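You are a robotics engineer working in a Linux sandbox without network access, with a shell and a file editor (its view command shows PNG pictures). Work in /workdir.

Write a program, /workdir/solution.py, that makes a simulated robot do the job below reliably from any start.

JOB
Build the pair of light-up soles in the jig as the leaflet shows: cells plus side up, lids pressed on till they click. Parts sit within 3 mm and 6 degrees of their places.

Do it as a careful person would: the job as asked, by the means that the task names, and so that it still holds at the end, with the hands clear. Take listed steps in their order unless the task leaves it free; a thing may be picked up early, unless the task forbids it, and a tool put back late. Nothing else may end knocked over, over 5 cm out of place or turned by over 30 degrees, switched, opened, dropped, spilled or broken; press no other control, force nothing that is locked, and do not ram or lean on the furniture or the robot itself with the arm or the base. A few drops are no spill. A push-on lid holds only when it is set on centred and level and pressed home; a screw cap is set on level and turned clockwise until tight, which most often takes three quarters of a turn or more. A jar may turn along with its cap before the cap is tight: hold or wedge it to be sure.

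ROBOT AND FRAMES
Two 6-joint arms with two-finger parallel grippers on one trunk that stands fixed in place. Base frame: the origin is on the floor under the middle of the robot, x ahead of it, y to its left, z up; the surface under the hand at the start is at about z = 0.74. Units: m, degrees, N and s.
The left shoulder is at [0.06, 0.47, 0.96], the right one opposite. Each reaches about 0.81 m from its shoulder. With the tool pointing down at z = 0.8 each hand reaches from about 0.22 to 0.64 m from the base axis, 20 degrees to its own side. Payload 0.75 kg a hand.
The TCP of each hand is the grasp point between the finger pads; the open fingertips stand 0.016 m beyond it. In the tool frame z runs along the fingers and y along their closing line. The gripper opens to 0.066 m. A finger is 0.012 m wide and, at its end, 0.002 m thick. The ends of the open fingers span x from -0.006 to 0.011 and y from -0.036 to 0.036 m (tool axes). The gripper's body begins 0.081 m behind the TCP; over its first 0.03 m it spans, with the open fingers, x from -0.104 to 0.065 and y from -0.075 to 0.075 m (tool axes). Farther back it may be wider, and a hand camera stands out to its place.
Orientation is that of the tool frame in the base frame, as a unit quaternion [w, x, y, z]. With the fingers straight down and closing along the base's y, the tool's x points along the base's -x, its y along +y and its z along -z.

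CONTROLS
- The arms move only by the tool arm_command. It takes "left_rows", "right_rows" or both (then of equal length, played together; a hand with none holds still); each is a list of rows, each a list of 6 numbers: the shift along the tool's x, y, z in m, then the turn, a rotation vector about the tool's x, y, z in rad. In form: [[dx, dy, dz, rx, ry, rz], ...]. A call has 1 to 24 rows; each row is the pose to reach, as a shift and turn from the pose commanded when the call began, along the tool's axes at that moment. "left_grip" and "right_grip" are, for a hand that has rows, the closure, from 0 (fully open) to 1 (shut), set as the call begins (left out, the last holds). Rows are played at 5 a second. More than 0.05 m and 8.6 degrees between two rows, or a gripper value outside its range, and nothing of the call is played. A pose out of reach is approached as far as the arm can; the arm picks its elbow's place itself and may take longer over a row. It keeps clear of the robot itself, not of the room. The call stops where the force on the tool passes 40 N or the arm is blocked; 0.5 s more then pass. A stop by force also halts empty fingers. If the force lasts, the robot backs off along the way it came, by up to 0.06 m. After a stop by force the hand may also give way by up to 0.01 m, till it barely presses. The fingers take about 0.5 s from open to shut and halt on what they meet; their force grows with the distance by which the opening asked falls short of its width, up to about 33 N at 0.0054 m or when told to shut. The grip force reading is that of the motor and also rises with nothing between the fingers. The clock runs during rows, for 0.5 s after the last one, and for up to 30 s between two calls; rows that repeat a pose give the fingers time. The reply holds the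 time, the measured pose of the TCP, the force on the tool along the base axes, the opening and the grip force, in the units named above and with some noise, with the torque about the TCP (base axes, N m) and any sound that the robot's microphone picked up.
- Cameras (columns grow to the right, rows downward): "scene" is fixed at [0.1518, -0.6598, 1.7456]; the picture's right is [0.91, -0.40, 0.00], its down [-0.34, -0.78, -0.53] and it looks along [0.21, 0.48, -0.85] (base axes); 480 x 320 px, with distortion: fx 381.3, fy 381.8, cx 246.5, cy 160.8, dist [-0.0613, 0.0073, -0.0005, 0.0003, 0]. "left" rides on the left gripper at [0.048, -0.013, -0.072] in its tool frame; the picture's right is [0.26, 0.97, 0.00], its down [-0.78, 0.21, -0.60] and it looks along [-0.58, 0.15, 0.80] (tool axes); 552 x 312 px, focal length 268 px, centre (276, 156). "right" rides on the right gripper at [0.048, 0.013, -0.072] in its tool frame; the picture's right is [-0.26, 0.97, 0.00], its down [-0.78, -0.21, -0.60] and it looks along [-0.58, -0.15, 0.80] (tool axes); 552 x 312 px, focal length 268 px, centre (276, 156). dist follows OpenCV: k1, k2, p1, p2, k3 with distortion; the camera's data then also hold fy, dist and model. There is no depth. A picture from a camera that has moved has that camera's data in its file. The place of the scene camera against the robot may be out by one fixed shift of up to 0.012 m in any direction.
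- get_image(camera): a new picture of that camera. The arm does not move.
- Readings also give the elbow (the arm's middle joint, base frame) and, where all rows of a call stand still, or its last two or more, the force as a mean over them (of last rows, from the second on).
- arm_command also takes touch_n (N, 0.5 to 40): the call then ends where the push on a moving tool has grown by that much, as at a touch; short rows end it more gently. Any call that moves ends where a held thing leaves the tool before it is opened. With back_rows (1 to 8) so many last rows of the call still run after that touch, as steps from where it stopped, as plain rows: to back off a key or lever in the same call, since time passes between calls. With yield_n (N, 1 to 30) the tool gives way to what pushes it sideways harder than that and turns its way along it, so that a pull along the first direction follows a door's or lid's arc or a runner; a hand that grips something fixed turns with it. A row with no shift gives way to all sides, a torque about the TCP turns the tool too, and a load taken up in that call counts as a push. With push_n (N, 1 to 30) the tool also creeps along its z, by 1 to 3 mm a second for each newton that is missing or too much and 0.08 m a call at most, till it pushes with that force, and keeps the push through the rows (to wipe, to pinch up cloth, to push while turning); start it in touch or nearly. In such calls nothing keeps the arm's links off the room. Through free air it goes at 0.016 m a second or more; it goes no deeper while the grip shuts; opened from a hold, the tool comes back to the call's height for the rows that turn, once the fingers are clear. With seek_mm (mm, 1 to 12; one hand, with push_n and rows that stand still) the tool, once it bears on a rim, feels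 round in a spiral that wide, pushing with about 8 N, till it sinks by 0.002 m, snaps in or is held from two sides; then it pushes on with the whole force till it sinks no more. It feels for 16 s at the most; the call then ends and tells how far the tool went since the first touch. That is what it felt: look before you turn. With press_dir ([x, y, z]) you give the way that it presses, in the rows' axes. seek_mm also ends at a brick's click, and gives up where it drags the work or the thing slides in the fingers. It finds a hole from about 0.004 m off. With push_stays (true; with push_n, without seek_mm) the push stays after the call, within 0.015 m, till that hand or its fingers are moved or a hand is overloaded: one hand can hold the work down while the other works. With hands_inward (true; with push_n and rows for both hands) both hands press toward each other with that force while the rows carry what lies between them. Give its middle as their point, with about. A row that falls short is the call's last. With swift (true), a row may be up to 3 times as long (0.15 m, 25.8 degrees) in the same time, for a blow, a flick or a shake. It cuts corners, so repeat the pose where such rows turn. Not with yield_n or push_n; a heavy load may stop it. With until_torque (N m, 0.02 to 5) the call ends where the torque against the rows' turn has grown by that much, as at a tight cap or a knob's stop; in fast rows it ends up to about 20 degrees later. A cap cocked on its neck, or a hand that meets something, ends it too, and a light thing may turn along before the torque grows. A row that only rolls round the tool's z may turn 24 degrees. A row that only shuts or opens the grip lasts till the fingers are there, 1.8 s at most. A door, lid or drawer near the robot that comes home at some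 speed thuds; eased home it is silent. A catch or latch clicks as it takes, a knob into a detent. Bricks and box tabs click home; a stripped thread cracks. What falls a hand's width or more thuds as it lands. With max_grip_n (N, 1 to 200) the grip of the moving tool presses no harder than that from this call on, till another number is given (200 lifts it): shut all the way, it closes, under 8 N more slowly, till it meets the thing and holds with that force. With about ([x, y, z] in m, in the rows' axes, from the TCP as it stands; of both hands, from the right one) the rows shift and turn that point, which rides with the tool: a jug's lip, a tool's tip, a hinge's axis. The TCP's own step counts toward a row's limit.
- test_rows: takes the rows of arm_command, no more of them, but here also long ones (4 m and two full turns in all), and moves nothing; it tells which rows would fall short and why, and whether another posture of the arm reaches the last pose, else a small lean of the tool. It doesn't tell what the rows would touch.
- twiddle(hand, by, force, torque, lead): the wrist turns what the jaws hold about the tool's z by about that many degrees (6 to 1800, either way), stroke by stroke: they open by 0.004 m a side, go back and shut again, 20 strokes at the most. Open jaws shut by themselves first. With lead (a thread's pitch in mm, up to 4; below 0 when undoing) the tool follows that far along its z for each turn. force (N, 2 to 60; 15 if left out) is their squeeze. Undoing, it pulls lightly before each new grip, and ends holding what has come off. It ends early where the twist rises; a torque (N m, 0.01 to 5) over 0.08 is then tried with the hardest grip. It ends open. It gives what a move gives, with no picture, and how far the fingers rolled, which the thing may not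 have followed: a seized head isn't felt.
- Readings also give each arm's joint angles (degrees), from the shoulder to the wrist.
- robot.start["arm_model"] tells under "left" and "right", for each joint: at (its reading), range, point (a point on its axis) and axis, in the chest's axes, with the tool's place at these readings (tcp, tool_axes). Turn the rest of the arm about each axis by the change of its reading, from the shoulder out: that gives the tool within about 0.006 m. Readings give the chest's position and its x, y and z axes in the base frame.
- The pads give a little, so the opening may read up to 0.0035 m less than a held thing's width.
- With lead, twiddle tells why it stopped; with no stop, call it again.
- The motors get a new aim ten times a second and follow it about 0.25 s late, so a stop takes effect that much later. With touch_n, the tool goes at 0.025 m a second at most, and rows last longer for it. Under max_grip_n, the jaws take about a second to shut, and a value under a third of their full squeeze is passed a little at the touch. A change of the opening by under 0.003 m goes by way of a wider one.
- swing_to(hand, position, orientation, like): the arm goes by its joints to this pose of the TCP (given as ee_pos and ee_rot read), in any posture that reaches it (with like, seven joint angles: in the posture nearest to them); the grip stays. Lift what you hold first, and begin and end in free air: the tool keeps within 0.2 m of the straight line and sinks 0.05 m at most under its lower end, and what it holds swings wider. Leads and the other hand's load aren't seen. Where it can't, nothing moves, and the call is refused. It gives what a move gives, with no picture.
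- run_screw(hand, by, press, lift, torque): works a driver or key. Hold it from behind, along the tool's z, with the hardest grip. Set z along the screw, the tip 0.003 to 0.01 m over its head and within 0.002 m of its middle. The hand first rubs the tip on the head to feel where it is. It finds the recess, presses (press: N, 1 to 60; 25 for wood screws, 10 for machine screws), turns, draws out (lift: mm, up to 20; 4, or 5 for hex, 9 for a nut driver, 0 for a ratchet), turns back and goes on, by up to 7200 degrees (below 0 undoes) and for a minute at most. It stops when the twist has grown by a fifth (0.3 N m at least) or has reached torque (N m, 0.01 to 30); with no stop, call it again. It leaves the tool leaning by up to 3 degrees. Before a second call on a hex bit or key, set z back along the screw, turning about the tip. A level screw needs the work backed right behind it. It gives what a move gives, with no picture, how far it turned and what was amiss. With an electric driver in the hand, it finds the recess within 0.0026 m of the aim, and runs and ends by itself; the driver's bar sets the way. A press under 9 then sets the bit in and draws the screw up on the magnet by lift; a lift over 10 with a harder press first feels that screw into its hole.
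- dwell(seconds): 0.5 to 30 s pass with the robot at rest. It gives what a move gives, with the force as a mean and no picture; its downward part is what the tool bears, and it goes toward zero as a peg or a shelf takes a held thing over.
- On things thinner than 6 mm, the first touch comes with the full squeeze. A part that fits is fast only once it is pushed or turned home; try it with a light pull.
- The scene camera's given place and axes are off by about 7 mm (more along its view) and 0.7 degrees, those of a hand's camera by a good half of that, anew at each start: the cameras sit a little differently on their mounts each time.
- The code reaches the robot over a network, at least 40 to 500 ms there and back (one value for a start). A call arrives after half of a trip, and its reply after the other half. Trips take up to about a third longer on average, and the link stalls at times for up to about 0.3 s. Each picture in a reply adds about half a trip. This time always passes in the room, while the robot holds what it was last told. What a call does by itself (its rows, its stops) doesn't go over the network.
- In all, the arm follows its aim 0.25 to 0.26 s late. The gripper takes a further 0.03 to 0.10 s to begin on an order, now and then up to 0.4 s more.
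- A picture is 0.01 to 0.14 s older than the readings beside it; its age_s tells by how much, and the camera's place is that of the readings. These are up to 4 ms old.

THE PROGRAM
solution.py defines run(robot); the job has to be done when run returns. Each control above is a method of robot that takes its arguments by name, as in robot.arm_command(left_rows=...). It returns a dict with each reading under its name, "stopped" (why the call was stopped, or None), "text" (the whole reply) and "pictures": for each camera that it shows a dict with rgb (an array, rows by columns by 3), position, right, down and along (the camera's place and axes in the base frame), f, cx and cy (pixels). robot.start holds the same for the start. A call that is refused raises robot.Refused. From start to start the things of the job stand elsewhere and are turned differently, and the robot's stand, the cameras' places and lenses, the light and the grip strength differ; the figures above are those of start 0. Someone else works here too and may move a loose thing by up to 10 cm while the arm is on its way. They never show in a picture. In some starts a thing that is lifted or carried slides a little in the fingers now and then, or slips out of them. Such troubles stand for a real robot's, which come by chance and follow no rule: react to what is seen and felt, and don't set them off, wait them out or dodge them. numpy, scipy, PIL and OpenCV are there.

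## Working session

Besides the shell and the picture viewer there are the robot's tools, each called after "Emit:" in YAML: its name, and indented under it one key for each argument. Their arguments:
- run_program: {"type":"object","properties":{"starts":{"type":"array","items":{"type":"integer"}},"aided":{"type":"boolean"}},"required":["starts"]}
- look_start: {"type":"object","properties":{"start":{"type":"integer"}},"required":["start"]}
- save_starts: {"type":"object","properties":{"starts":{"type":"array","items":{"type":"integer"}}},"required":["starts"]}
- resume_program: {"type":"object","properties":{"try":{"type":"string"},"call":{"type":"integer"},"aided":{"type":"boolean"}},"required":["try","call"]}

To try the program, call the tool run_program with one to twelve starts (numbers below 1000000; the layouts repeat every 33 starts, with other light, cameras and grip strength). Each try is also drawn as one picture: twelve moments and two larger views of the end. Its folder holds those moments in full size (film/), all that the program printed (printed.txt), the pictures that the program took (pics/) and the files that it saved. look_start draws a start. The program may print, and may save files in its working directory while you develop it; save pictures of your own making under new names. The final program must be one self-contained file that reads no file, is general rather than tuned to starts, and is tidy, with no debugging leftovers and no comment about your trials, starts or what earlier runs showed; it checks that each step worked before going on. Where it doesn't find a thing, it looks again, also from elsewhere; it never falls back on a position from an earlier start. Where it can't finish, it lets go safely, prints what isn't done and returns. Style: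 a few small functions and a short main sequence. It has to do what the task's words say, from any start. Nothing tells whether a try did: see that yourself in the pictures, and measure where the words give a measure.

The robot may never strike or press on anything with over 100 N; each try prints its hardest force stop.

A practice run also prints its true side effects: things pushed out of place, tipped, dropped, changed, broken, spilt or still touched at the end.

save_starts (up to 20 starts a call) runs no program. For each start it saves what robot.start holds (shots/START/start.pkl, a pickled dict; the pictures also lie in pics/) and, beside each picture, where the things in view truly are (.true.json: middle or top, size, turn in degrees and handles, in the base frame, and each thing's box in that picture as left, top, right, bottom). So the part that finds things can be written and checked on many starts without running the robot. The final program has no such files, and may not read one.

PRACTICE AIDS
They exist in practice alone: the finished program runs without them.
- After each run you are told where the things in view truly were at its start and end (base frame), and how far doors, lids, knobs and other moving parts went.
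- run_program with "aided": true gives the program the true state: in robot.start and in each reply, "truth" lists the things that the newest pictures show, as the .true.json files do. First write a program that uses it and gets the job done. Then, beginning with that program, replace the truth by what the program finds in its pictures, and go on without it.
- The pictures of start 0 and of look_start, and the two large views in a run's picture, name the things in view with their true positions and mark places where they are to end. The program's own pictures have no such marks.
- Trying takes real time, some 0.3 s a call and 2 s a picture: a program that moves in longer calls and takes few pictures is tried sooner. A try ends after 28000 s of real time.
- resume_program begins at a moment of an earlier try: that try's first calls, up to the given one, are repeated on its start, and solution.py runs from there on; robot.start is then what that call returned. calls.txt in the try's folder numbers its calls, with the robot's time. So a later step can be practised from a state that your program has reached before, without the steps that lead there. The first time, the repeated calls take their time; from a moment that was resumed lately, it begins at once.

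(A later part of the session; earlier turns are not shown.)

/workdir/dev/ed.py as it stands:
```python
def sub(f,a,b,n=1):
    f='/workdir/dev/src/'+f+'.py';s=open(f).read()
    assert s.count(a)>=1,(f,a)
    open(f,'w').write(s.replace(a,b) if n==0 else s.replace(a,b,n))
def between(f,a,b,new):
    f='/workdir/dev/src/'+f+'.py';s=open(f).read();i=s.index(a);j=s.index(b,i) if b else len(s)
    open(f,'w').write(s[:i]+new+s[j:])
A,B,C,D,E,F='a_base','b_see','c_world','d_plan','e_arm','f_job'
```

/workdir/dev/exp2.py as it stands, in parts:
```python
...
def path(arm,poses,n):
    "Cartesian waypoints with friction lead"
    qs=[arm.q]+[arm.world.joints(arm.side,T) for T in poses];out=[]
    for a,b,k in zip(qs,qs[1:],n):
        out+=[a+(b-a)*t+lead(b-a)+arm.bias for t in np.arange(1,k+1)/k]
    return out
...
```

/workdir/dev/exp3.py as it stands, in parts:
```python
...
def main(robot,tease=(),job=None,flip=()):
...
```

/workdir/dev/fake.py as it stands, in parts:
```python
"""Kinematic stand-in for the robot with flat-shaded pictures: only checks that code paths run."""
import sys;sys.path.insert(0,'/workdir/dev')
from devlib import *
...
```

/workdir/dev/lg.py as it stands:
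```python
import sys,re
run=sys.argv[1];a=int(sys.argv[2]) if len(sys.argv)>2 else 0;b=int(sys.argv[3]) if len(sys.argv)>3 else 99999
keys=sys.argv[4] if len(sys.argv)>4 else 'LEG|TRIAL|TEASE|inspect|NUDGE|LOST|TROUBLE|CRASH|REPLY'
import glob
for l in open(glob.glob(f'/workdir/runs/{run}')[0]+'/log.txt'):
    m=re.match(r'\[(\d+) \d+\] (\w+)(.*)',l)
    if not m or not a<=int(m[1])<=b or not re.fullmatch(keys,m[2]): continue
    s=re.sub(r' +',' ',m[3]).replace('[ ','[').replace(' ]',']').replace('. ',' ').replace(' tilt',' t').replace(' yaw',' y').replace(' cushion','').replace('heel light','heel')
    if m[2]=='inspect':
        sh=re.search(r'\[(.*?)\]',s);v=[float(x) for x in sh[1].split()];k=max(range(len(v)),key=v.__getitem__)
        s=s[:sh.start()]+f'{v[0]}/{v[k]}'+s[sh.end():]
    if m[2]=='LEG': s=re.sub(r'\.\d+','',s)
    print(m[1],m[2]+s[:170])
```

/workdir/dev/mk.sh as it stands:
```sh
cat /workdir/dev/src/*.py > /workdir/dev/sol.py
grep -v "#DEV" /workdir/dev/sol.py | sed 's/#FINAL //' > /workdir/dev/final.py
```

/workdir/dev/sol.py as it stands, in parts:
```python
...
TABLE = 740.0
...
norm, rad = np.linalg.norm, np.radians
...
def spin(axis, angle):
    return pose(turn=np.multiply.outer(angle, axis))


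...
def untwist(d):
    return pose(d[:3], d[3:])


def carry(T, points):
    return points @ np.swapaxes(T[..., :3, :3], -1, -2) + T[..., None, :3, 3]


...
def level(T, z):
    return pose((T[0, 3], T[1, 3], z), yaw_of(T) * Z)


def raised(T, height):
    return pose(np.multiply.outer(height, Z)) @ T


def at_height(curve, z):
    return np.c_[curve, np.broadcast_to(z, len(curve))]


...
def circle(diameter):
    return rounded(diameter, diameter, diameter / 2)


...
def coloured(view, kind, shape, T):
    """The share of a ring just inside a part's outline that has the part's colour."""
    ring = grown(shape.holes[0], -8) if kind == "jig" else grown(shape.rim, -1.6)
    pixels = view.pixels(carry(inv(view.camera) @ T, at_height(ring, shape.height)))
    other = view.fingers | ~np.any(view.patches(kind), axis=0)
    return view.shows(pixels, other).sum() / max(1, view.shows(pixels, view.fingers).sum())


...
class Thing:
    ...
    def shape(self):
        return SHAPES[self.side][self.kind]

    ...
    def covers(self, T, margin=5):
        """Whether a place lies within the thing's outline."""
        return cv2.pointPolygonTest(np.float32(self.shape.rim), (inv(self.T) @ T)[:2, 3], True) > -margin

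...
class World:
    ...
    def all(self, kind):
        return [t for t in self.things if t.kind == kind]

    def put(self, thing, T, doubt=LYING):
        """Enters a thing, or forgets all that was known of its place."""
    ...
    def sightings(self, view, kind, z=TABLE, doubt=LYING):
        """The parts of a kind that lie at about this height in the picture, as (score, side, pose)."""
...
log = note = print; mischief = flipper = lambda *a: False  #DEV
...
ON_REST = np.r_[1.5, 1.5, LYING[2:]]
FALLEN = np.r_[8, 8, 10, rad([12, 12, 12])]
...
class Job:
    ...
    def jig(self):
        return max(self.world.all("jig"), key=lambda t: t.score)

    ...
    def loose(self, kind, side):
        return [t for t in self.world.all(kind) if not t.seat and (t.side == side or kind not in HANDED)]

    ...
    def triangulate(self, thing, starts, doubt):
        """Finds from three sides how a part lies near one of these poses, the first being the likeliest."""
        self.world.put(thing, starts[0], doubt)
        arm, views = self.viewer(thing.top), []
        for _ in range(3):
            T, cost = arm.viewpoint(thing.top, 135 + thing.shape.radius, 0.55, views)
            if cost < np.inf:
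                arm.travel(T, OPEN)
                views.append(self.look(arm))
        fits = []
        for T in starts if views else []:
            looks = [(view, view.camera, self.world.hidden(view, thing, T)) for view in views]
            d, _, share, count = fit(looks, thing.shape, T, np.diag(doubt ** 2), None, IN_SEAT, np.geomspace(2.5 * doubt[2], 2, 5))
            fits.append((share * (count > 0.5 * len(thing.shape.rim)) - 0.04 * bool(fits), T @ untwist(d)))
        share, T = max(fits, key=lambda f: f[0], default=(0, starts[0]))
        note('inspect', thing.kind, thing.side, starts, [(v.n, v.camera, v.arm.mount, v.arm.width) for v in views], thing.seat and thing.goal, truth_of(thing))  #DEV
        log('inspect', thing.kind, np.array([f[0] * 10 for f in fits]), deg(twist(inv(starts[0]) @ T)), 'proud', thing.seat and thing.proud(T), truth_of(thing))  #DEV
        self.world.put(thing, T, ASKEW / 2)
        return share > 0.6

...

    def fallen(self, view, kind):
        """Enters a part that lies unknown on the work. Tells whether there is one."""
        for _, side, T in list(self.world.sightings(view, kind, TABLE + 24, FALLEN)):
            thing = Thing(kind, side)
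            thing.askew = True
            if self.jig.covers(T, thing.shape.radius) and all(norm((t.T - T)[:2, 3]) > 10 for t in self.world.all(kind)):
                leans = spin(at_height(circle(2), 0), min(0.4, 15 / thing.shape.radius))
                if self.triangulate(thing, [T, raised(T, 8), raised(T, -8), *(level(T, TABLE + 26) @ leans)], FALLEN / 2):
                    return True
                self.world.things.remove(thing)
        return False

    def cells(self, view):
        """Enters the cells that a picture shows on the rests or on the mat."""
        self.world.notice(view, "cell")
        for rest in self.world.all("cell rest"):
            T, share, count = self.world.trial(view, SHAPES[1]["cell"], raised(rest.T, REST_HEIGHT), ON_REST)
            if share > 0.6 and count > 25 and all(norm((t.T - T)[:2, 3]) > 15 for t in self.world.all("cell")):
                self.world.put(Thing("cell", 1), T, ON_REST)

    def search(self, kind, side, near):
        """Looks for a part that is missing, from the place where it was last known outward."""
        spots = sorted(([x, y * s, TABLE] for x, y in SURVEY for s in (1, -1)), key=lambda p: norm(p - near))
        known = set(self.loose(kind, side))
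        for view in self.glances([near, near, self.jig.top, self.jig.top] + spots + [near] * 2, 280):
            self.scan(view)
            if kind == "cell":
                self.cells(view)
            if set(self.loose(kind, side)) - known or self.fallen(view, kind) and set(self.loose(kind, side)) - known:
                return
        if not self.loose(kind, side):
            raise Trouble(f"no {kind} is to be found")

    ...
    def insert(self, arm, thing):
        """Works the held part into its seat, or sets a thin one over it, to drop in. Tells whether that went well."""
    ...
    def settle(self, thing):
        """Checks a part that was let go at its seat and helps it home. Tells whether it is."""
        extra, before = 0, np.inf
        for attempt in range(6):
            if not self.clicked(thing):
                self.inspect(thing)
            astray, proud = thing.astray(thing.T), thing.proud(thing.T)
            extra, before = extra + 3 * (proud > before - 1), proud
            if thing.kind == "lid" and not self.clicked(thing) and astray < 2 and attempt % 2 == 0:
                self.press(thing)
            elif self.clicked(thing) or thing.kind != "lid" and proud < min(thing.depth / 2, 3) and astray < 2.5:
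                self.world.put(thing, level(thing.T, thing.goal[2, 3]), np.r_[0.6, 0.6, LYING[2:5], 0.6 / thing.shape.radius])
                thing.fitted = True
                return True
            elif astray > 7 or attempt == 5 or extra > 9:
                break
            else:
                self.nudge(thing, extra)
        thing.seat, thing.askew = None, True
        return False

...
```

```bash
cd /workdir; python3 - <<'E'
import sys;sys.path.insert(0,'/workdir/dev')
from ed import *
sub(F,'''            fits.append((share * (count > 0.5 * len(thing.shape.rim)) - 0.04 * bool(fits), T @ untwist(d)))
''','''            T = T @ untwist(d)
            colour = np.median([coloured(view, thing.kind, thing.shape, T) for view in views])
            fits.append((share * (count > 0.5 * len(thing.shape.rim) and colour > 0.5) - 0.04 * bool(fits), T))
            if len(fits) == 1: log('colour', thing.kind, colour)  #DEV
''')
between(F,'    def fallen(','    def cells(','''    def examine(self, thing):
        """Finds how a part lies that has turned up again, or drops it from the list. Tells whether it is there."""
        T, askew, thing.askew = thing.T, thing.askew, True
        leans = raised(T, 5) @ spin(at_height(circle(2), 0), min(0.4, 15 / thing.shape.radius))
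        if not self.triangulate(thing, [T, raised(T, 8), raised(T, -8), *leans], FALLEN / 2):
            self.world.things.remove(thing)
        elif not askew and abs(carry(thing.T, at_height(thing.shape.rim, 0))[:, 2] - T[2, 3]).max() < 3.5:
            thing.askew = False
            self.world.put(thing, level(thing.T, T[2, 3]), np.r_[2, 2, ON_REST[2:]])
        return thing in self.world.things

    def fallen(self, view, kind):
        """Enters a part that lies unknown on the work, if there is one."""
        for _, side, T in list(self.world.sightings(view, kind, TABLE + 22, FALLEN)):
            thing = Thing(kind, side)
            thing.T, thing.askew = T, True
            unknown = all(norm((t.T - T)[:2, 3]) > 12 for t in self.world.all(kind))
            if unknown and self.jig.covers(T, thing.shape.radius) and self.examine(thing):
                return

''')
sub(F,'''            if set(self.loose(kind, side)) - known or self.fallen(view, kind) and set(self.loose(kind, side)) - known:
                return
''','''            if not any(self.examine(thing) for thing in set(self.loose(kind, side)) - known):
                self.fallen(view, kind)
            if set(self.loose(kind, side)) - known:
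                return
''')
sub(F,'''thing.kind != "lid" and proud < min(thing.depth / 2, 3) and astray < 2.5:''','''thing.kind != "lid" and abs(proud) < min(thing.depth / 2, 3) and astray < 2.5:''')
E
sh dev/mk.sh; (timeout 570 python3 dev/fake.py 5 0.02 > /tmp/f5.txt 2>&1 &); timeout 570 python3 dev/fake.py 1 0.03 2>&1 | tail -12 | cut -c1-150; tail /tmp/f5.txt | cut -c1-150; grep -c "FAKE DROP" runs/fake1/log.txt runs/fake5/log.txt
```

```text
1 left: ([], 2) 1534.3000000001616 342.0223822593689
Not done: the right toe cushion, as the midsole must go in first.
Not done: the left shank, as the midsole must go in first.
Not done: the right shank, as the midsole must go in first.
Not done: the left heel light, as the midsole must go in first.
Not done: the right heel light, as the midsole must go in first.
Not done: the left cell, as the heel light must go in first.
Not done: the right cell, as the heel light must go in first.
Not done: the left lid, as the heel light must go in first.
Not done: the right lid, as the heel light must go in first.
5 left: (['midsole', 'ball cushion', 'toe cushion', 'shank', 'heel light', 'cell', 'outsole', 'midsole', 'ball cushion', 'toe cushion', 'shank', 'heel
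runs/fake1/log.txt:17
runs/fake5/log.txt:1
```

```bash
cd /workdir; head -3 /tmp/f5.txt; python3 dev/lg.py fake5 0 9999 'SURVEY|LEG|FAKE|LOST|TROUBLE|TRIAL|inspect|colour' | cut -c1-120 | head -24
```

```text
Not done: the right outsole, as no outsole is to be found.
Not done: the left midsole, as no midsole is to be found.
Not done: the right midsole, as the outsole must go in first.
42 SURVEY 122222222
42 SURVEY 122222222
42 LEG outsole 1 1 True 2 12 [433 177 748.] cost 3
64 TRIAL outsole OK proud -2.5 depth 4.9 lift 0.0 [-0.8 -1.1 -2.6 -0 0.2 0.] <434 178 z5-19 y-90 t0> 
74 colour outsole 1.00
74 inspect outsole 9.4/9.4 [0.2 0.1 -0.1 0 -0.1 -0.1] proud 0.00 <435 177 z8-22 y-89 t0>
74 LEG outsole -1 -1 True 2 12 [433 72 747] cost 2
85 FAKE DROP outsole [397.3 -158.8 758.]
98 colour outsole 0.00
98 inspect outsole 0.0/0.0 [0.9 0.6 -5.7 -0.5 6.3 0.2] proud -1.71 <397 -159 z18-32 y-152 t0>
98 LOST outsole <397 -159 z18-32 y-152 t0>
161 LEG midsole 1 -1 False 55 6 [340 -40 740.] cost 1
169 LOST midsole <377 -106 z0-18 y121 t0>
```

```bash
cd /workdir; python3 - <<'E'
import sys;sys.path.insert(0,'/workdir/dev')
from ed import *
sub(F,'''            if unknown and self.jig.covers(T, thing.shape.radius) and self.examine(thing):''','''            if unknown and any(t.covers(T, thing.shape.radius / 2) for t in self.world.things) and self.examine(thing):''')
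sub(F,'that lies unknown on the work, if','that lies unknown on top of something, if')
E
sh dev/mk.sh; cat > solution.py <<'E'
import sys; sys.path.insert(0,'/workdir/dev')
from exp3 import *
def run(robot): main(robot,flip=(0,2))
E
```

```text
(no output)
```

Emit:
run_program:
  starts: [8,22,10,3,0,2,5,6,7,9,13,14]
  aided: true

```text
start 8: the program ran to its end; ended at 996 s after 606 calls; force stops 0; side effects: none; picture: runs/019_start8/film.png
truly, at the start (base frame, m): left outsole middle [0.468, 0.252, 0.747], turned -89.0 degrees; left midsole middle [0.335, -0.351, 0.749], turned 20.0 degrees; left toe cushion middle [0.297, 0.048, 0.744], turned -117.0 degrees; shank middle [0.67, 0.404, 0.744], turned 3.0 degrees; heel light middle [0.68, 0.181, 0.748], turned -17.0 degrees; coin cell middle [0.622, 0.373, 0.758], turned -89.0 degrees; right outsole middle [0.602, -0.147, 0.747], turned -86.0 degrees; right midsole middle [0.482, 0.423, 0.749], turned -174.0 degrees; right ball cushion middle [0.36, -0.123, 0.744], turned 2.0 degrees; right toe cushion middle [0.699, 0.463, 0.744], turned 15.0 degrees; shank middle [0.29, -0.108, 0.744], turned 54.0 degrees; heel light middle [0.46, -0.198, 0.748], turned 112.0 degrees; coin cell middle [0.673, -0.26, 0.758], turned -83.0 degrees; cell lid middle [0.665, 0.075, 0.745], turned 11.0 degrees; cell lid middle [0.452, -0.111, 0.745], turned 136.0 degrees; cell rest middle [0.622, 0.373, 0.748], turned -89.0 degrees
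truly, at the end (base frame, m): left outsole middle [0.485, 0.078, 0.755], turned -90.0 degrees; left midsole middle [0.486, 0.078, 0.761], turned -91.0 degrees; left ball cushion middle [0.517, 0.077, 0.768], turned -92.0 degrees; left toe cushion middle [0.554, 0.077, 0.768], turned -91.0 degrees; shank middle [0.472, 0.078, 0.769], turned -90.0 degrees; heel light middle [0.427, 0.079, 0.76], turned 89.0 degrees; coin cell middle [0.426, 0.078, 0.763], turned -52.0 degrees; right outsole middle [0.485, -0.028, 0.755], turned -90.0 degrees; right midsole middle [0.486, -0.027, 0.761], turned -90.0 degrees; right ball cushion middle [0.517, -0.027, 0.768], turned -90.0 degrees; right toe cushion middle [0.555, -0.028, 0.768], turned -90.0 degrees; shank middle [0.473, -0.027, 0.769], turned -91.0 degrees; heel light middle [0.427, -0.026, 0.76], turned -90.0 degrees; cell lid middle [0.665, 0.075, 0.745], turned 11.0 degrees; cell lid middle [0.427, -0.026, 0.77], turned -144.0 degrees; cell rest middle [0.622, 0.373, 0.748], turned -89.0 degrees
TROUBLE lid 1 the lid is out of reach

start 22: the program ran to its end; ended at 1581 s after 908 calls; force stops 0; side effects: none; picture: runs/019_start22/film.png
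truly, at the start (base frame, m): left outsole middle [0.636, 0.337, 0.747], turned -177.0 degrees; left midsole middle [0.521, -0.122, 0.749], turned -83.0 degrees; left ball cushion middle [0.298, 0.189, 0.744], turned -51.0 degrees; left toe cushion middle [0.319, -0.212, 0.744], turned -176.0 degrees; shank middle [0.63, 0.634, 0.744], turned 119.0 degrees; heel light middle [0.659, 0.559, 0.748], turned 178.0 degrees; right outsole middle [0.406, -0.006, 0.747], turned -87.0 degrees; right midsole middle [0.376, 0.327, 0.749], turned 86.0 degrees; right ball cushion middle [0.671, 0.14, 0.744], turned 73.0 degrees; right toe cushion middle [0.432, 0.574, 0.744], turned -45.0 degrees; shank middle [0.296, -0.276, 0.744], turned 59.0 degrees; heel light middle [0.677, -0.141, 0.748], turned -61.0 degrees; coin cell middle [0.629, -0.211, 0.758], turned -71.0 degrees; cell lid middle [0.589, 0.574, 0.745], turned 8.0 degrees; cell lid middle [0.522, -0.299, 0.745], turned 99.0 degrees; cell rest middle [0.629, -0.211, 0.748], turned -71.0 degrees
truly, at the end (base frame, m): left outsole middle [0.486, 0.228, 0.755], turned -90.0 degrees; left midsole middle [0.486, 0.228, 0.761], turned -90.0 degrees; left ball cushion middle [0.517, 0.228, 0.768], turned -91.0 degrees; left toe cushion middle [0.555, 0.227, 0.768], turned -90.0 degrees; shank middle [0.473, 0.228, 0.769], turned -90.0 degrees; heel light middle [0.428, 0.228, 0.76], turned 89.0 degrees; right outsole middle [0.485, 0.122, 0.755], turned -90.0 degrees; right midsole middle [0.485, 0.122, 0.761], turned -90.0 degrees; right ball cushion middle [0.515, 0.122, 0.768], turned -90.0 degrees; right toe cushion middle [0.553, 0.123, 0.768], turned -90.0 degrees; shank middle [0.472, 0.122, 0.769], turned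 90.0 degrees; heel light middle [0.426, 0.121, 0.76], turned -89.0 degrees; cell lid middle [0.428, 0.228, 0.77], turned -57.0 degrees; cell lid middle [0.426, 0.121, 0.77], turned 90.0 degrees; cell rest middle [0.496, 0.49, 0.748], turned -82.0 degrees; football boot of junior size middle [0.485, -0.79, 0.774], turned 98.0 degrees

start 10: the program ran to its end; ended at 1307 s after 739 calls; force stops 0; side effects: none; picture: runs/019_start10/film.png
truly, at the start (base frame, m): left outsole middle [0.632, 0.2, 0.747], turned -103.0 degrees; left midsole middle [0.6, -0.275, 0.749], turned -88.0 degrees; left ball cushion middle [0.427, 0.209, 0.744], turned 178.0 degrees; left toe cushion middle [0.4, -0.431, 0.744], turned -89.0 degrees; shank middle [0.375, 0.32, 0.744], turned 37.0 degrees; heel light middle [0.524, 0.402, 0.748], turned 155.0 degrees; coin cell middle [0.749, 0.304, 0.758], turned -90.0 degrees; right outsole middle [0.682, -0.107, 0.747], turned -18.0 degrees; right midsole middle [0.574, 0.319, 0.749], turned -85.0 degrees; right ball cushion middle [0.33, -0.39, 0.744], turned 80.0 degrees; right toe cushion middle [0.363, 0.024, 0.744], turned 86.0 degrees; shank middle [0.422, -0.313, 0.744], turned 89.0 degrees; heel light middle [0.385, -0.265, 0.748], turned 175.0 degrees; coin cell middle [0.58, -0.36, 0.758], turned -106.0 degrees; cell lid middle [0.617, 0.447, 0.745], turned 166.0 degrees; cell lid middle [0.357, -0.152, 0.745], turned 113.0 degrees
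truly, at the end (base frame, m): left outsole middle [0.535, 0.077, 0.755], turned -90.0 degrees; left midsole middle [0.535, 0.077, 0.761], turned -89.0 degrees; left ball cushion middle [0.565, 0.077, 0.768], turned -90.0 degrees; left toe cushion middle [0.603, 0.077, 0.768], turned -90.0 degrees; shank middle [0.521, 0.076, 0.769], turned 90.0 degrees; heel light middle [0.476, 0.076, 0.76], turned 91.0 degrees; right outsole middle [0.534, -0.028, 0.755], turned -90.0 degrees; right midsole middle [0.535, -0.028, 0.761], turned -91.0 degrees; right ball cushion middle [0.565, -0.029, 0.768], turned -91.0 degrees; right toe cushion middle [0.603, -0.028, 0.768], turned -90.0 degrees; shank middle [0.522, -0.027, 0.769], turned 89.0 degrees; heel light middle [0.476, -0.026, 0.76], turned -90.0 degrees; cell lid middle [0.476, 0.076, 0.77], turned -160.0 degrees; cell lid middle [0.476, -0.026, 0.77], turned -138.0 degrees; cell rest middle [0.58, -0.36, 0.748], turned -106.0 degrees

start 3: the program ran to its end; ended at 1108 s after 740 calls; force stops 0; side effects: none; picture: runs/019_start3/film.png
truly, at the start (base frame, m): left outsole middle [0.41, 0.457, 0.747], turned -10.0 degrees; left midsole middle [0.491, -0.137, 0.749], turned 84.0 degrees; left ball cushion middle [0.719, 0.276, 0.744], turned -178.0 degrees; left toe cushion middle [0.554, -0.26, 0.744], turned 161.0 degrees; shank middle [0.473, 0.616, 0.744], turned -106.0 degrees; heel light middle [0.733, 0.402, 0.748], turned -19.0 degrees; coin cell middle [0.546, 0.525, 0.758], turned -96.0 degrees; right outsole middle [0.584, 0.006, 0.747], turned 93.0 degrees; right midsole middle [0.581, 0.406, 0.749], turned -82.0 degrees; right ball cushion middle [0.401, -0.013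, 0.744], turned 178.0 degrees; right toe cushion middle [0.352, 0.236, 0.744], turned -52.0 degrees; shank middle [0.573, -0.324, 0.744], turned -151.0 degrees; heel light middle [0.356, -0.124, 0.748], turned -89.0 degrees; coin cell middle [0.689, -0.173, 0.758], turned -55.0 degrees; cell lid middle [0.65, 0.543, 0.745], turned 83.0 degrees; cell lid middle [0.486, -0.28, 0.745], turned 145.0 degrees
truly, at the end (base frame, m): left outsole middle [0.534, 0.228, 0.755], turned -89.0 degrees; left midsole middle [0.534, 0.227, 0.761], turned -90.0 degrees; left ball cushion middle [0.565, 0.227, 0.768], turned -89.0 degrees; left toe cushion middle [0.603, 0.227, 0.768], turned -89.0 degrees; shank middle [0.521, 0.227, 0.769], turned -89.0 degrees; heel light middle [0.476, 0.227, 0.76], turned -90.0 degrees; right outsole middle [0.584, 0.006, 0.747], turned 93.0 degrees; right midsole middle [0.581, 0.406, 0.749], turned -82.0 degrees; right ball cushion middle [0.401, -0.013, 0.744], turned 178.0 degrees; right toe cushion middle [0.352, 0.236, 0.744], turned -52.0 degrees; heel light middle [0.356, -0.124, 0.748], turned -89.0 degrees; coin cell middle [0.689, -0.173, 0.758], turned -55.0 degrees; cell lid middle [0.476, 0.227, 0.77], turned 33.0 degrees; cell lid middle [0.486, -0.28, 0.745], turned 145.0 degrees; cell rest middle [0.545, 0.524, 0.748], turned -96.0 degrees; football boot of junior size middle [0.535, -0.79, 0.774], turned 98.0 degrees
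TROUBLE outsole -1 the outsole won't go in
TROUBLE midsole -1 the outsole must go in first
TROUBLE ball cushion -1 the midsole must go in first
TROUBLE toe cushion -1 the midsole must go in first
TROUBLE shank -1 the midsole must go in first
TROUBLE heel light -1 the midsole must go in first
TROUBLE cell -1 the heel light must go in first
TROUBLE lid -1 the heel light must go in first

start 0: the program ran to its end; ended at 1242 s after 620 calls; force stops 0; side effects: none; picture: runs/019_start0/film.png
truly, at the start (base frame, m): left outsole middle [0.465, 0.182, 0.747], turned -90.0 degrees; left midsole middle [0.501, -0.494, 0.749], turned -65.0 degrees; left ball cushion middle [0.269, 0.222, 0.744], turned -178.0 degrees; left toe cushion middle [0.273, -0.359, 0.744], turned 76.0 degrees; shank middle [0.317, 0.162, 0.744], turned 167.0 degrees; heel light middle [0.594, 0.402, 0.748], turned -67.0 degrees; coin cell middle [0.404, 0.41, 0.758], turned -89.0 degrees; right outsole middle [0.402, -0.23, 0.747], turned 101.0 degrees; right midsole middle [0.511, 0.298, 0.749], turned -84.0 degrees; right ball cushion middle [0.253, -0.224, 0.744], turned 128.0 degrees; right toe cushion middle [0.195, 0.112, 0.744], turned -46.0 degrees; shank middle [0.196, -0.287, 0.744], turned 109.0 degrees; heel light middle [0.363, -0.333, 0.748], turned -26.0 degrees; coin cell middle [0.568, -0.368, 0.758], turned -127.0 degrees; cell lid middle [0.279, 0.414, 0.745], turned -20.0 degrees; cell lid middle [0.571, -0.095, 0.745], turned -63.0 degrees
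truly, at the end (base frame, m): left outsole middle [0.386, 0.028, 0.755], turned -90.0 degrees; left midsole middle [0.386, 0.028, 0.761], turned -90.0 degrees; left ball cushion middle [0.416, 0.028, 0.768], turned -91.0 degrees; left toe cushion middle [0.454, 0.028, 0.768], turned -90.0 degrees; shank middle [0.373, 0.028, 0.769], turned -90.0 degrees; heel light middle [0.327, 0.028, 0.76], turned -91.0 degrees; coin cell middle [0.327, 0.028, 0.763], turned 135.0 degrees; right outsole middle [0.384, -0.077, 0.755], turned -90.0 degrees; right midsole middle [0.385, -0.077, 0.761], turned -90.0 degrees; right ball cushion middle [0.415, -0.077, 0.768], turned -89.0 degrees; right toe cushion middle [0.453, -0.076, 0.768], turned -90.0 degrees; shank middle [0.371, -0.077, 0.769], turned 90.0 degrees; heel light middle [0.326, -0.076, 0.76], turned 91.0 degrees; coin cell middle [0.568, -0.368, 0.758], turned -127.0 degrees; cell lid middle [0.279, 0.414, 0.745], turned -20.0 degrees; cell lid middle [0.571, -0.095, 0.745], turned -63.0 degrees
TROUBLE cell 1 the cell is out of reach
TROUBLE cell -1 the cell is out of reach
TROUBLE lid 1 the cell must go in first
TROUBLE lid -1 the cell must go in first

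start 2: the program ran to its end; ended at 1718 s after 992 calls; force stops 0; side effects: none; picture: runs/019_start2/film.png
truly, at the start (base frame, m): left outsole middle [0.442, 0.12, 0.747], turned -91.0 degrees; left midsole middle [0.398, -0.587, 0.749], turned -82.0 degrees; left ball cushion middle [0.249, -0.003, 0.744], turned 1.0 degrees; left toe cushion middle [0.598, -0.256, 0.744], turned 119.0 degrees; shank middle [0.376, 0.393, 0.744], turned 90.0 degrees; heel light middle [0.458, 0.416, 0.748], turned 57.0 degrees; coin cell middle [0.556, 0.334, 0.758], turned -103.0 degrees; right outsole middle [0.362, -0.355, 0.747], turned 178.0 degrees; right midsole middle [0.471, 0.222, 0.749], turned -88.0 degrees; right ball cushion middle [0.264, -0.169, 0.744], turned 67.0 degrees; right toe cushion middle [0.384, 0.317, 0.744], turned -176.0 degrees; shank middle [0.256, -0.293, 0.744], turned 0.0 degrees; heel light middle [0.703, -0.34, 0.748], turned -37.0 degrees; cell lid middle [0.267, 0.146, 0.745], turned 160.0 degrees; cell lid middle [0.49, -0.339, 0.745], turned 171.0 degrees; cell rest middle [0.526, -0.428, 0.748], turned -93.0 degrees
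truly, at the end (base frame, m): left outsole middle [0.435, -0.023, 0.755], turned -90.0 degrees; left midsole middle [0.436, -0.023, 0.761], turned -90.0 degrees; left ball cushion middle [0.467, -0.024, 0.768], turned -90.0 degrees; left toe cushion middle [0.505, -0.023, 0.768], turned -91.0 degrees; shank middle [0.423, -0.023, 0.769], turned -91.0 degrees; heel light middle [0.377, -0.024, 0.76], turned 89.0 degrees; right outsole middle [0.434, -0.128, 0.755], turned -90.0 degrees; right midsole middle [0.434, -0.128, 0.761], turned -90.0 degrees; right ball cushion middle [0.465, -0.128, 0.768], turned -90.0 degrees; right toe cushion middle [0.502, -0.128, 0.768], turned -91.0 degrees; shank middle [0.42, -0.127, 0.769], turned -91.0 degrees; heel light middle [0.375, -0.127, 0.76], turned 89.0 degrees; coin cell middle [0.391, -0.258, 0.742], turned 111.0 degrees; cell lid middle [0.377, -0.024, 0.77], turned -74.0 degrees; cell rest middle [0.526, -0.428, 0.748], turned -93.0 degrees; cell rest middle [0.557, 0.334, 0.748], turned -103.0 degrees
TROUBLE cell 1 the cell shows no plus
TROUBLE cell -1 the cell won't go in
TROUBLE lid -1 the cell must go in first

start 5: the program ran to its end; ended at 1480 s after 832 calls; force stops 0; side effects: none; picture: runs/019_start5/film.png
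truly, at the start (base frame, m): left outsole middle [0.62, 0.103, 0.747], turned 179.0 degrees; left midsole middle [0.377, -0.106, 0.749], turned 121.0 degrees; left ball cushion middle [0.376, 0.416, 0.744], turned 87.0 degrees; left toe cushion middle [0.233, 0.047, 0.744], turned 20.0 degrees; shank middle [0.264, 0.328, 0.744], turned -30.0 degrees; heel light middle [0.31, 0.461, 0.748], turned -111.0 degrees; coin cell middle [0.522, 0.451, 0.758], turned -110.0 degrees; right outsole middle [0.284, -0.318, 0.747], turned 164.0 degrees; right midsole middle [0.63, 0.477, 0.749], turned 13.0 degrees; right ball cushion middle [0.535, -0.083, 0.744], turned 48.0 degrees; right toe cushion middle [0.532, 0.284, 0.744], turned 154.0 degrees; shank middle [0.536, -0.143, 0.744], turned 92.0 degrees; heel light middle [0.451, -0.257, 0.748], turned 12.0 degrees; coin cell middle [0.573, -0.213, 0.758], turned -93.0 degrees; cell lid middle [0.339, 0.523, 0.745], turned -41.0 degrees; cell lid middle [0.543, -0.013, 0.745], turned -150.0 degrees
truly, at the end (base frame, m): left outsole middle [0.436, 0.177, 0.755], turned -89.0 degrees; left midsole middle [0.436, 0.177, 0.761], turned -89.0 degrees; left ball cushion middle [0.467, 0.178, 0.768], turned -89.0 degrees; left toe cushion middle [0.505, 0.178, 0.768], turned -90.0 degrees; shank middle [0.424, 0.177, 0.769], turned 90.0 degrees; heel light middle [0.377, 0.175, 0.76], turned 91.0 degrees; right outsole middle [0.434, 0.073, 0.755], turned -90.0 degrees; right midsole middle [0.434, 0.072, 0.761], turned -90.0 degrees; right ball cushion middle [0.465, 0.073, 0.768], turned -89.0 degrees; right toe cushion middle [0.503, 0.073, 0.768], turned -90.0 degrees; shank middle [0.421, 0.072, 0.769], turned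 -90.0 degrees; heel light middle [0.375, 0.072, 0.76], turned -90.0 degrees; cell lid middle [0.377, 0.175, 0.77], turned 169.0 degrees; cell lid middle [0.375, 0.072, 0.77], turned -124.0 degrees; cell rest middle [0.574, -0.213, 0.748], turned -93.0 degrees; football boot of junior size middle [0.435, -0.84, 0.774], turned 98.0 degrees

start 6: the program ran to its end; ended at 1275 s after 696 calls; force stops 0; side effects: none; picture: runs/019_start6/film.png
truly, at the start (base frame, m): left outsole middle [0.448, 0.257, 0.747], turned -79.0 degrees; left midsole middle [0.438, -0.225, 0.749], turned -91.0 degrees; left ball cushion middle [0.34, 0.488, 0.744], turned 175.0 degrees; left toe cushion middle [0.304, -0.112, 0.744], turned 110.0 degrees; shank middle [0.509, 0.557, 0.744], turned -117.0 degrees; heel light middle [0.435, 0.524, 0.748], turned 74.0 degrees; coin cell middle [0.714, 0.349, 0.758], turned -95.0 degrees; right outsole middle [0.559, -0.102, 0.747], turned 96.0 degrees; right midsole middle [0.502, 0.408, 0.749], turned -119.0 degrees; right ball cushion middle [0.318, 0.094, 0.744], turned -49.0 degrees; right toe cushion middle [0.35, 0.357, 0.744], turned -170.0 degrees; shank middle [0.426, -0.334, 0.744], turned 1.0 degrees; heel light middle [0.425, -0.102, 0.748], turned -177.0 degrees; coin cell middle [0.526, -0.326, 0.758], turned -52.0 degrees; cell lid middle [0.28, 0.292, 0.745], turned 85.0 degrees; cell lid middle [0.297, -0.304, 0.745], turned 75.0 degrees
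truly, at the end (base frame, m): left outsole middle [0.486, 0.128, 0.755], turned -90.0 degrees; left midsole middle [0.487, 0.127, 0.761], turned -90.0 degrees; left ball cushion middle [0.517, 0.127, 0.768], turned -90.0 degrees; left toe cushion middle [0.555, 0.127, 0.768], turned -90.0 degrees; shank middle [0.474, 0.127, 0.769], turned -90.0 degrees; heel light middle [0.428, 0.127, 0.76], turned -90.0 degrees; right midsole middle [0.485, 0.022, 0.761], turned -90.0 degrees; right ball cushion middle [0.516, 0.021, 0.768], turned -90.0 degrees; right toe cushion middle [0.554, 0.022, 0.768], turned -91.0 degrees; cell lid middle [0.428, 0.127, 0.77], turned -136.0 degrees; cell rest middle [0.525, -0.326, 0.748], turned -53.0 degrees
TROUBLE cell 1 the cell shows no plus

start 7: the program ran to its end; ended at 1228 s after 756 calls; force stops 0; side effects: none; picture: runs/019_start7/film.png
truly, at the start (base frame, m): left outsole middle [0.657, 0.213, 0.747], turned 39.0 degrees; left midsole middle [0.513, -0.221, 0.749], turned -99.0 degrees; left ball cushion middle [0.502, 0.452, 0.744], turned -173.0 degrees; left toe cushion middle [0.321, 0.202, 0.744], turned -83.0 degrees; shank middle [0.444, 0.232, 0.744], turned -144.0 degrees; heel light middle [0.392, 0.506, 0.748], turned 59.0 degrees; coin cell middle [0.595, 0.465, 0.758], turned -95.0 degrees; right outsole middle [0.599, -0.115, 0.747], turned -91.0 degrees; right midsole middle [0.447, 0.341, 0.749], turned -74.0 degrees; right ball cushion middle [0.329, -0.16, 0.744], turned -170.0 degrees; right toe cushion middle [0.694, 0.41, 0.744], turned 136.0 degrees; shank middle [0.335, -0.234, 0.744], turned 47.0 degrees; heel light middle [0.555, -0.39, 0.748], turned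 -165.0 degrees; coin cell middle [0.554, -0.313, 0.758], turned -95.0 degrees; cell lid middle [0.615, 0.55, 0.745], turned 127.0 degrees; cell lid middle [0.694, -0.291, 0.745], turned 123.0 degrees
truly, at the end (base frame, m): left outsole middle [0.486, 0.127, 0.755], turned -90.0 degrees; left midsole middle [0.487, 0.127, 0.761], turned -90.0 degrees; left ball cushion middle [0.518, 0.127, 0.768], turned -91.0 degrees; left toe cushion middle [0.555, 0.127, 0.768], turned -91.0 degrees; shank middle [0.474, 0.127, 0.769], turned 90.0 degrees; heel light middle [0.428, 0.127, 0.76], turned -91.0 degrees; right outsole middle [0.485, 0.023, 0.755], turned -89.0 degrees; right midsole middle [0.484, 0.023, 0.761], turned -89.0 degrees; right ball cushion middle [0.514, 0.023, 0.768], turned -89.0 degrees; heel light middle [0.425, 0.022, 0.76], turned 91.0 degrees; cell lid middle [0.428, 0.127, 0.77], turned 73.0 degrees; cell lid middle [0.425, 0.022, 0.77], turned -167.0 degrees; cell rest middle [0.595, 0.465, 0.748], turned -95.0 degrees

start 9: the program ran to its end; ended at 2165 s after 1285 calls; force stops 0; side effects: none; picture: runs/019_start9/film.png
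truly, at the start (base frame, m): left outsole middle [0.349, 0.237, 0.747], turned -70.0 degrees; left midsole middle [0.508, -0.3, 0.749], turned -79.0 degrees; left ball cushion middle [0.319, -0.165, 0.744], turned -24.0 degrees; left toe cushion middle [0.263, -0.074, 0.744], turned 44.0 degrees; shank middle [0.5, 0.349, 0.744], turned 141.0 degrees; heel light middle [0.359, 0.496, 0.748], turned -155.0 degrees; coin cell middle [0.511, 0.436, 0.758], turned -97.0 degrees; right outsole middle [0.529, -0.152, 0.747], turned -100.0 degrees; right midsole middle [0.708, 0.301, 0.749], turned 93.0 degrees; right ball cushion middle [0.266, 0.02, 0.744], turned 2.0 degrees; right toe cushion middle [0.543, 0.277, 0.744], turned 166.0 degrees; shank middle [0.596, -0.394, 0.744], turned -163.0 degrees; heel light middle [0.361, -0.275, 0.748], turned -108.0 degrees; coin cell middle [0.652, -0.326, 0.758], turned -81.0 degrees; cell lid middle [0.427, 0.522, 0.745], turned -13.0 degrees; cell lid middle [0.238, -0.229, 0.745], turned -53.0 degrees
truly, at the end (base frame, m): left outsole middle [0.436, 0.077, 0.755], turned -90.0 degrees; left midsole middle [0.437, 0.078, 0.761], turned -90.0 degrees; left ball cushion middle [0.467, 0.078, 0.768], turned -90.0 degrees; left toe cushion middle [0.504, 0.077, 0.768], turned -90.0 degrees; shank middle [0.424, 0.077, 0.769], turned -91.0 degrees; heel light middle [0.378, 0.077, 0.76], turned 89.0 degrees; right outsole middle [0.435, -0.028, 0.755], turned -89.0 degrees; right midsole middle [0.435, -0.028, 0.761], turned -89.0 degrees; right ball cushion middle [0.465, -0.028, 0.768], turned -89.0 degrees; right toe cushion middle [0.504, -0.027, 0.768], turned -91.0 degrees; shank middle [0.422, -0.028, 0.769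], turned 91.0 degrees; heel light middle [0.376, -0.028, 0.76], turned 90.0 degrees; cell lid middle [0.378, 0.077, 0.77], turned 114.0 degrees; cell lid middle [0.244, -0.222, 0.745], turned -55.0 degrees; cell rest middle [0.651, -0.325, 0.748], turned -82.0 degrees
TROUBLE cell 1 the cell shows no plus
TROUBLE lid -1 the lid won't go in

start 13: the program ran to its end; ended at 1182 s after 730 calls; force stops 0; side effects: none; picture: runs/019_start13/film.png
truly, at the start (base frame, m): left outsole middle [0.565, 0.143, 0.747], turned 107.0 degrees; left midsole middle [0.477, -0.366, 0.749], turned -72.0 degrees; left ball cushion middle [0.397, 0.44, 0.744], turned 81.0 degrees; left toe cushion middle [0.306, -0.461, 0.744], turned 162.0 degrees; heel light middle [0.335, 0.183, 0.748], turned -3.0 degrees; coin cell middle [0.659, 0.343, 0.758], turned -82.0 degrees; right outsole middle [0.491, -0.219, 0.747], turned -94.0 degrees; right midsole middle [0.482, 0.281, 0.749], turned -97.0 degrees; right ball cushion middle [0.297, -0.01, 0.744], turned -40.0 degrees; right toe cushion middle [0.311, 0.327, 0.744], turned 154.0 degrees; shank middle [0.281, -0.21, 0.744], turned 44.0 degrees; heel light middle [0.55, -0.488, 0.748], turned 43.0 degrees; coin cell middle [0.625, -0.449, 0.758], turned -100.0 degrees; cell lid middle [0.683, 0.235, 0.745], turned 169.0 degrees; cell lid middle [0.629, -0.181, 0.745], turned 88.0 degrees
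truly, at the end (base frame, m): left outsole middle [0.486, 0.028, 0.755], turned -90.0 degrees; left midsole middle [0.486, 0.027, 0.761], turned -90.0 degrees; shank middle [0.473, 0.027, 0.769], turned -90.0 degrees; heel light middle [0.427, 0.027, 0.76], turned 90.0 degrees; right outsole middle [0.485, -0.078, 0.755], turned -90.0 degrees; right midsole middle [0.485, -0.078, 0.761], turned -89.0 degrees; shank middle [0.472, -0.077, 0.769], turned -89.0 degrees; heel light middle [0.426, -0.079, 0.76], turned -89.0 degrees; coin cell middle [0.427, -0.079, 0.763], turned -56.0 degrees; cell lid middle [0.427, 0.027, 0.77], turned -162.0 degrees; cell lid middle [0.426, -0.079, 0.77], turned 117.0 degrees; cell rest middle [0.625, -0.449, 0.748], turned -100.0 degrees; cell rest middle [0.659, 0.343, 0.748], turned -82.0 degrees

start 14: the program ran to its end; ended at 1202 s after 783 calls; force stops 0; side effects: none; picture: runs/019_start14/film.png
truly, at the start (base frame, m): left outsole middle [0.47, 0.185, 0.747], turned 89.0 degrees; left midsole middle [0.502, -0.274, 0.749], turned -88.0 degrees; left ball cushion middle [0.252, 0.1, 0.744], turned 58.0 degrees; left toe cushion middle [0.247, -0.079, 0.744], turned -12.0 degrees; shank middle [0.247, 0.307, 0.744], turned 36.0 degrees; heel light middle [0.303, 0.483, 0.748], turned -49.0 degrees; right outsole middle [0.434, -0.161, 0.747], turned -89.0 degrees; right midsole middle [0.685, 0.4, 0.749], turned 176.0 degrees; right ball cushion middle [0.284, -0.25, 0.744], turned -157.0 degrees; right toe cushion middle [0.318, 0.257, 0.744], turned -33.0 degrees; shank middle [0.309, -0.479, 0.744], turned 157.0 degrees; heel light middle [0.384, -0.386, 0.748], turned 101.0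 degrees; coin cell middle [0.552, -0.4, 0.758], turned -91.0 degrees; cell lid middle [0.555, 0.302, 0.745], turned 82.0 degrees; cell lid middle [0.585, -0.021, 0.745], turned -154.0 degrees; cell rest middle [0.472, 0.298, 0.748], turned -70.0 degrees
truly, at the end (base frame, m): left outsole middle [0.436, 0.077, 0.755], turned -90.0 degrees; left midsole middle [0.437, 0.077, 0.761], turned -89.0 degrees; left ball cushion middle [0.467, 0.076, 0.768], turned -89.0 degrees; left toe cushion middle [0.505, 0.076, 0.768], turned -89.0 degrees; shank middle [0.424, 0.076, 0.769], turned 91.0 degrees; heel light middle [0.378, 0.075, 0.76], turned 90.0 degrees; right outsole middle [0.436, -0.027, 0.755], turned -90.0 degrees; right midsole middle [0.437, -0.027, 0.761], turned -91.0 degrees; right ball cushion middle [0.467, -0.027, 0.768], turned -90.0 degrees; right toe cushion middle [0.505, -0.027, 0.768], turned -90.0 degrees; shank middle [0.423, -0.026, 0.769], turned 90.0 degrees; heel light middle [0.378, -0.025, 0.76], turned -91.0 degrees; cell lid middle [0.378, 0.075, 0.77], turned 44.0 degrees; cell lid middle [0.378, -0.025, 0.77], turned -84.0 degrees; cell rest middle [0.552, -0.4, 0.748], turned -91.0 degrees
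```

```bash
cd /workdir; for s in 0 2 3 5 6 7 8 9 10 13 14 22; do L=runs/019_start$s/log.txt; echo "$s: surv $(grep SURVEY $L | awk '{print $4}' | tr '\n' ' ') lost $(grep LOST $L | awk '{print substr($4,1,3)}' | tr '\n' ' ') no $(grep -E 'TRIAL.* no ' $L | awk '{print substr($4,1,3)}' | sort | uniq -c | awk '{printf "%s%s ",$2,$1}') nudge $(grep NUDGE $L | awk '{print substr($4,1,3)}' | tr '\n' ' ') snap $(grep -c snap $L) mov $(grep -c moving $L) plus $(grep PLUS $L | awk '{print $4}' | tr '\n' ' ')"; done | cut -c1-330; grep -h REPLY runs/019_start*/log.txt | grep -v "heard: snap'\]" | cut -c1-130
```

```text
0: surv 122222222 122222222  lost bal cel  no cel1 toe1  nudge cel cel cel cel  snap 0 mov 119 plus 0.6500085 0.21343423 0.1934456 0.46836418 
2: surv 122222322 122222322  lost toe cel cel cel cel cel cel cel cel cel cel cel cel cel cel cel  no sha1  nudge  snap 1 mov 173 plus 0.64461654 -0.11842066 0.44402805 -0.22890694 -0.12322714 0.32662535 0.64509636 -0.045141004 0.022710739 -0.026346117 -0.036146622 0.028714184 -0.042131044 -0.046000347 -0.031654697 -0.061677035 
3: surv 112222222 112222222  lost out out out out out out out out out out out out out out bal  no cel1  nudge  snap 1 mov 201 plus 0.6573624 0.80568624 
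5: surv 122222222 122222222  lost out out sha  no cel4 out4 sha3  nudge  snap 2 mov 233 plus 0.6704279 0.74345446 0.7079044 0.80422926 
6: surv 122222222 122222222  lost sha  no bal1 cel1 sha1  nudge  snap 2 mov 165 plus 0.6974499 0.69660366 0.60796154 
7: surv 122222222 122222222  lost out  no cel3 sha6 toe1  nudge  snap 2 mov 197 plus 0.6174298 0.4924975 0.56462324 0.580239 
8: surv 122222222 122222222  lost  no cel1 mid2 sha3  nudge  snap 1 mov 155 plus 0.59492195 0.517477 0.72501135 0.83345497 
9: surv 122222322 122222322  lost out mid lid lid lid lid lid lid lid lid lid lid lid lid  no cel1 lid8 sha1 toe1  nudge  snap 1 mov 240 plus 0.57329875 0.28063685 0.34153494 0.28559667 0.6640079 0.7774472 
10: surv 122222222 122222222  lost bal  no bal2 cel2 toe1  nudge  snap 2 mov 161 plus 0.7106623 0.77976555 0.6914174 0.7767256 
13: surv 122222222 122222222  lost  no cel3 sha2 toe1  nudge toe lid lid  snap 2 mov 199 plus 0.6378955 0.6170946 0.7332766 0.78830695 
14: surv 122222222 122222222  lost bal  no cel2 sha2 toe1  nudge  snap 2 mov 193 plus 0.689921 0.77441376 0.59296924 0.42607766 
22: surv 122222222 122222222  lost out mid bal bal  no cel2 sha2 toe2  nudge toe toe toe  snap 2 mov 250 plus 0.77198535 0.7507839 0.68721914 0.7053395 0.37615663 
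[150 270] REPLY stopped in row 12 (right hand): the held thing left the tool; the commanded pose is now the measured one []
[811 1405] REPLY stopped in row 2 (left hand): the held thing left the tool; the commanded pose is now the measured one []
[723 1282] REPLY None ['right hand out of reach, approached as far as the arm can: row 5 (row 5: joint 2 at its end (1 is at the s
```

```bash
cd /workdir; grep -h moving runs/019_start*/log.txt | awk '{v=$4; b=(v<1.5)?"a<1.5":(v<2.5)?"b<2.5":(v<5)?"c<5":(v<10)?"d<10":"e>10"; n[b]++} END{for(k in n) print k,n[k]}' | sort | tr '\n' ' '; echo; python3 dev/lg.py 019_start3 75 135 'LEG|LOST|miss|width|pic|REPLY' | cut -c1-120 | head -24; echo; python3 dev/lg.py 019_start9 760 900 'LEG|LOST|TRIAL|width|REPLY|inspect|follow' | grep -v "follow 1 .[6-9]" | cut -c1-120 | head -30
```

```text
a<1.5 1680 b<2.5 602 c<5 4 
76 pic 76 jig:0.89/218/1 cell rest:0.78/82/2 shank:0.88/64/1 lid:0.98/59/0
80 pic 80 jig:0.91/247/0 outsole:0.96/161/2 midsole:0.99/315/1 ball:0.96/71/0
82 pic 82 jig:0.97/341/0 jig:0.97/341/0 outsole:0.76/133/1 toe:0.99/94/0
85 pic 85 jig:0.89/174/1 toe:0.96/122/0
87 pic 87 jig:0.94/212/1 outsole:0.95/163/0
89 LEG outsole 1 1 True 62 6 [531 221 747] cost 0
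89 pic 89 cell rest:0.83/78/2 outsole:0.87/174/3 shank:0.98/73/0
91 pic 91 jig:0.92/125/0 outsole:0.99/134/0
94 pic 94 jig:0.81/49/0 outsole:0.98/139/1
95 miss [-0.5 2.5 -1.6] 1.58
97 pic 97 jig:0.88/83/0 outsole:0.99/134/1
98 miss [-1 0.7 -0.] -0.09
100 width 61.60 62.26 <411 457 z0-14 y-10 t0>
100 pic 100 jig:0.08/21/0 outsole:0.98/118/0
104 pic 104 jig:0.99/53/0
107 pic 107 jig:0.97/53/0
110 pic 110 jig:0.97/54/0
114 pic 114 jig:0.93/286/0
118 pic 118 jig:0.97/185/1
122 pic 122 jig:0.94/301/1
122 LEG outsole -1 1 False 2 24 [420 385 740.] cost 3
126 LOST outsole <584 6 z0-14 y93 t0>
126 pic 126 jig:0.90/51/0 outsole:0.97/55/0
129 pic 129 jig:0.97/202/1 outsole:0.98/55/0 outsole:0.97/239/0 ball:0.98/120/0

771 width 24.20 25.30 <237 -229 z0-10 y-54 t1>
782 TRIAL lid no proud 11.9 depth 3.5 lift 0.0 [0.2 -3.1 11.8 -0.1 -0.6 0.2] <379 -28 z37-47 y63 t1> 
790 TRIAL lid no proud 10.9 depth 3.5 lift 0.0 [0.2 -2.4 10.8 0.1 -0.3 0.2] <378 -27 z36-46 y63 t1> 
798 TRIAL lid no proud 10.7 depth 3.5 lift 0.0 [0.4 -2.4 10.6 0 -0.2 0.3] <379 -27 z36-46 y63 t1> 
806 TRIAL lid no proud 9.7 depth 3.5 lift 0.0 [0.5 -2 9.6 -0.1 -0.3 0.3] <378 -27 z35-45 y63 t1> 
816 LEG lid -1 -1 True 25 -0 [373 -31 764] cost 0
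841 width 0.00 25.29 <242 -227 z0-9 y-56 t0>
842 LOST lid <242 -227 z0-9 y-56 t0>
855 inspect lid 8.4/8.4 [0.5 0.8 -0.9 0.5 -0.8 0.] proud None <242 -227 z0-9 y-56 t0>
855 LEG lid -1 -1 True 25 -0 [373 -31 764] cost 0
879 width 0.00 25.29 <242 -227 z0-9 y-56 t0>
880 LOST lid <242 -227 z0-9 y-56 t0>
891 inspect lid 9.4/9.4 [0 -0.4 -0.1 0.1 0.5 -0.] proud None <242 -227 z0-9 y-56 t0>
891 LEG lid -1 -1 True 25 18 [373 -31 764] cost 0
```

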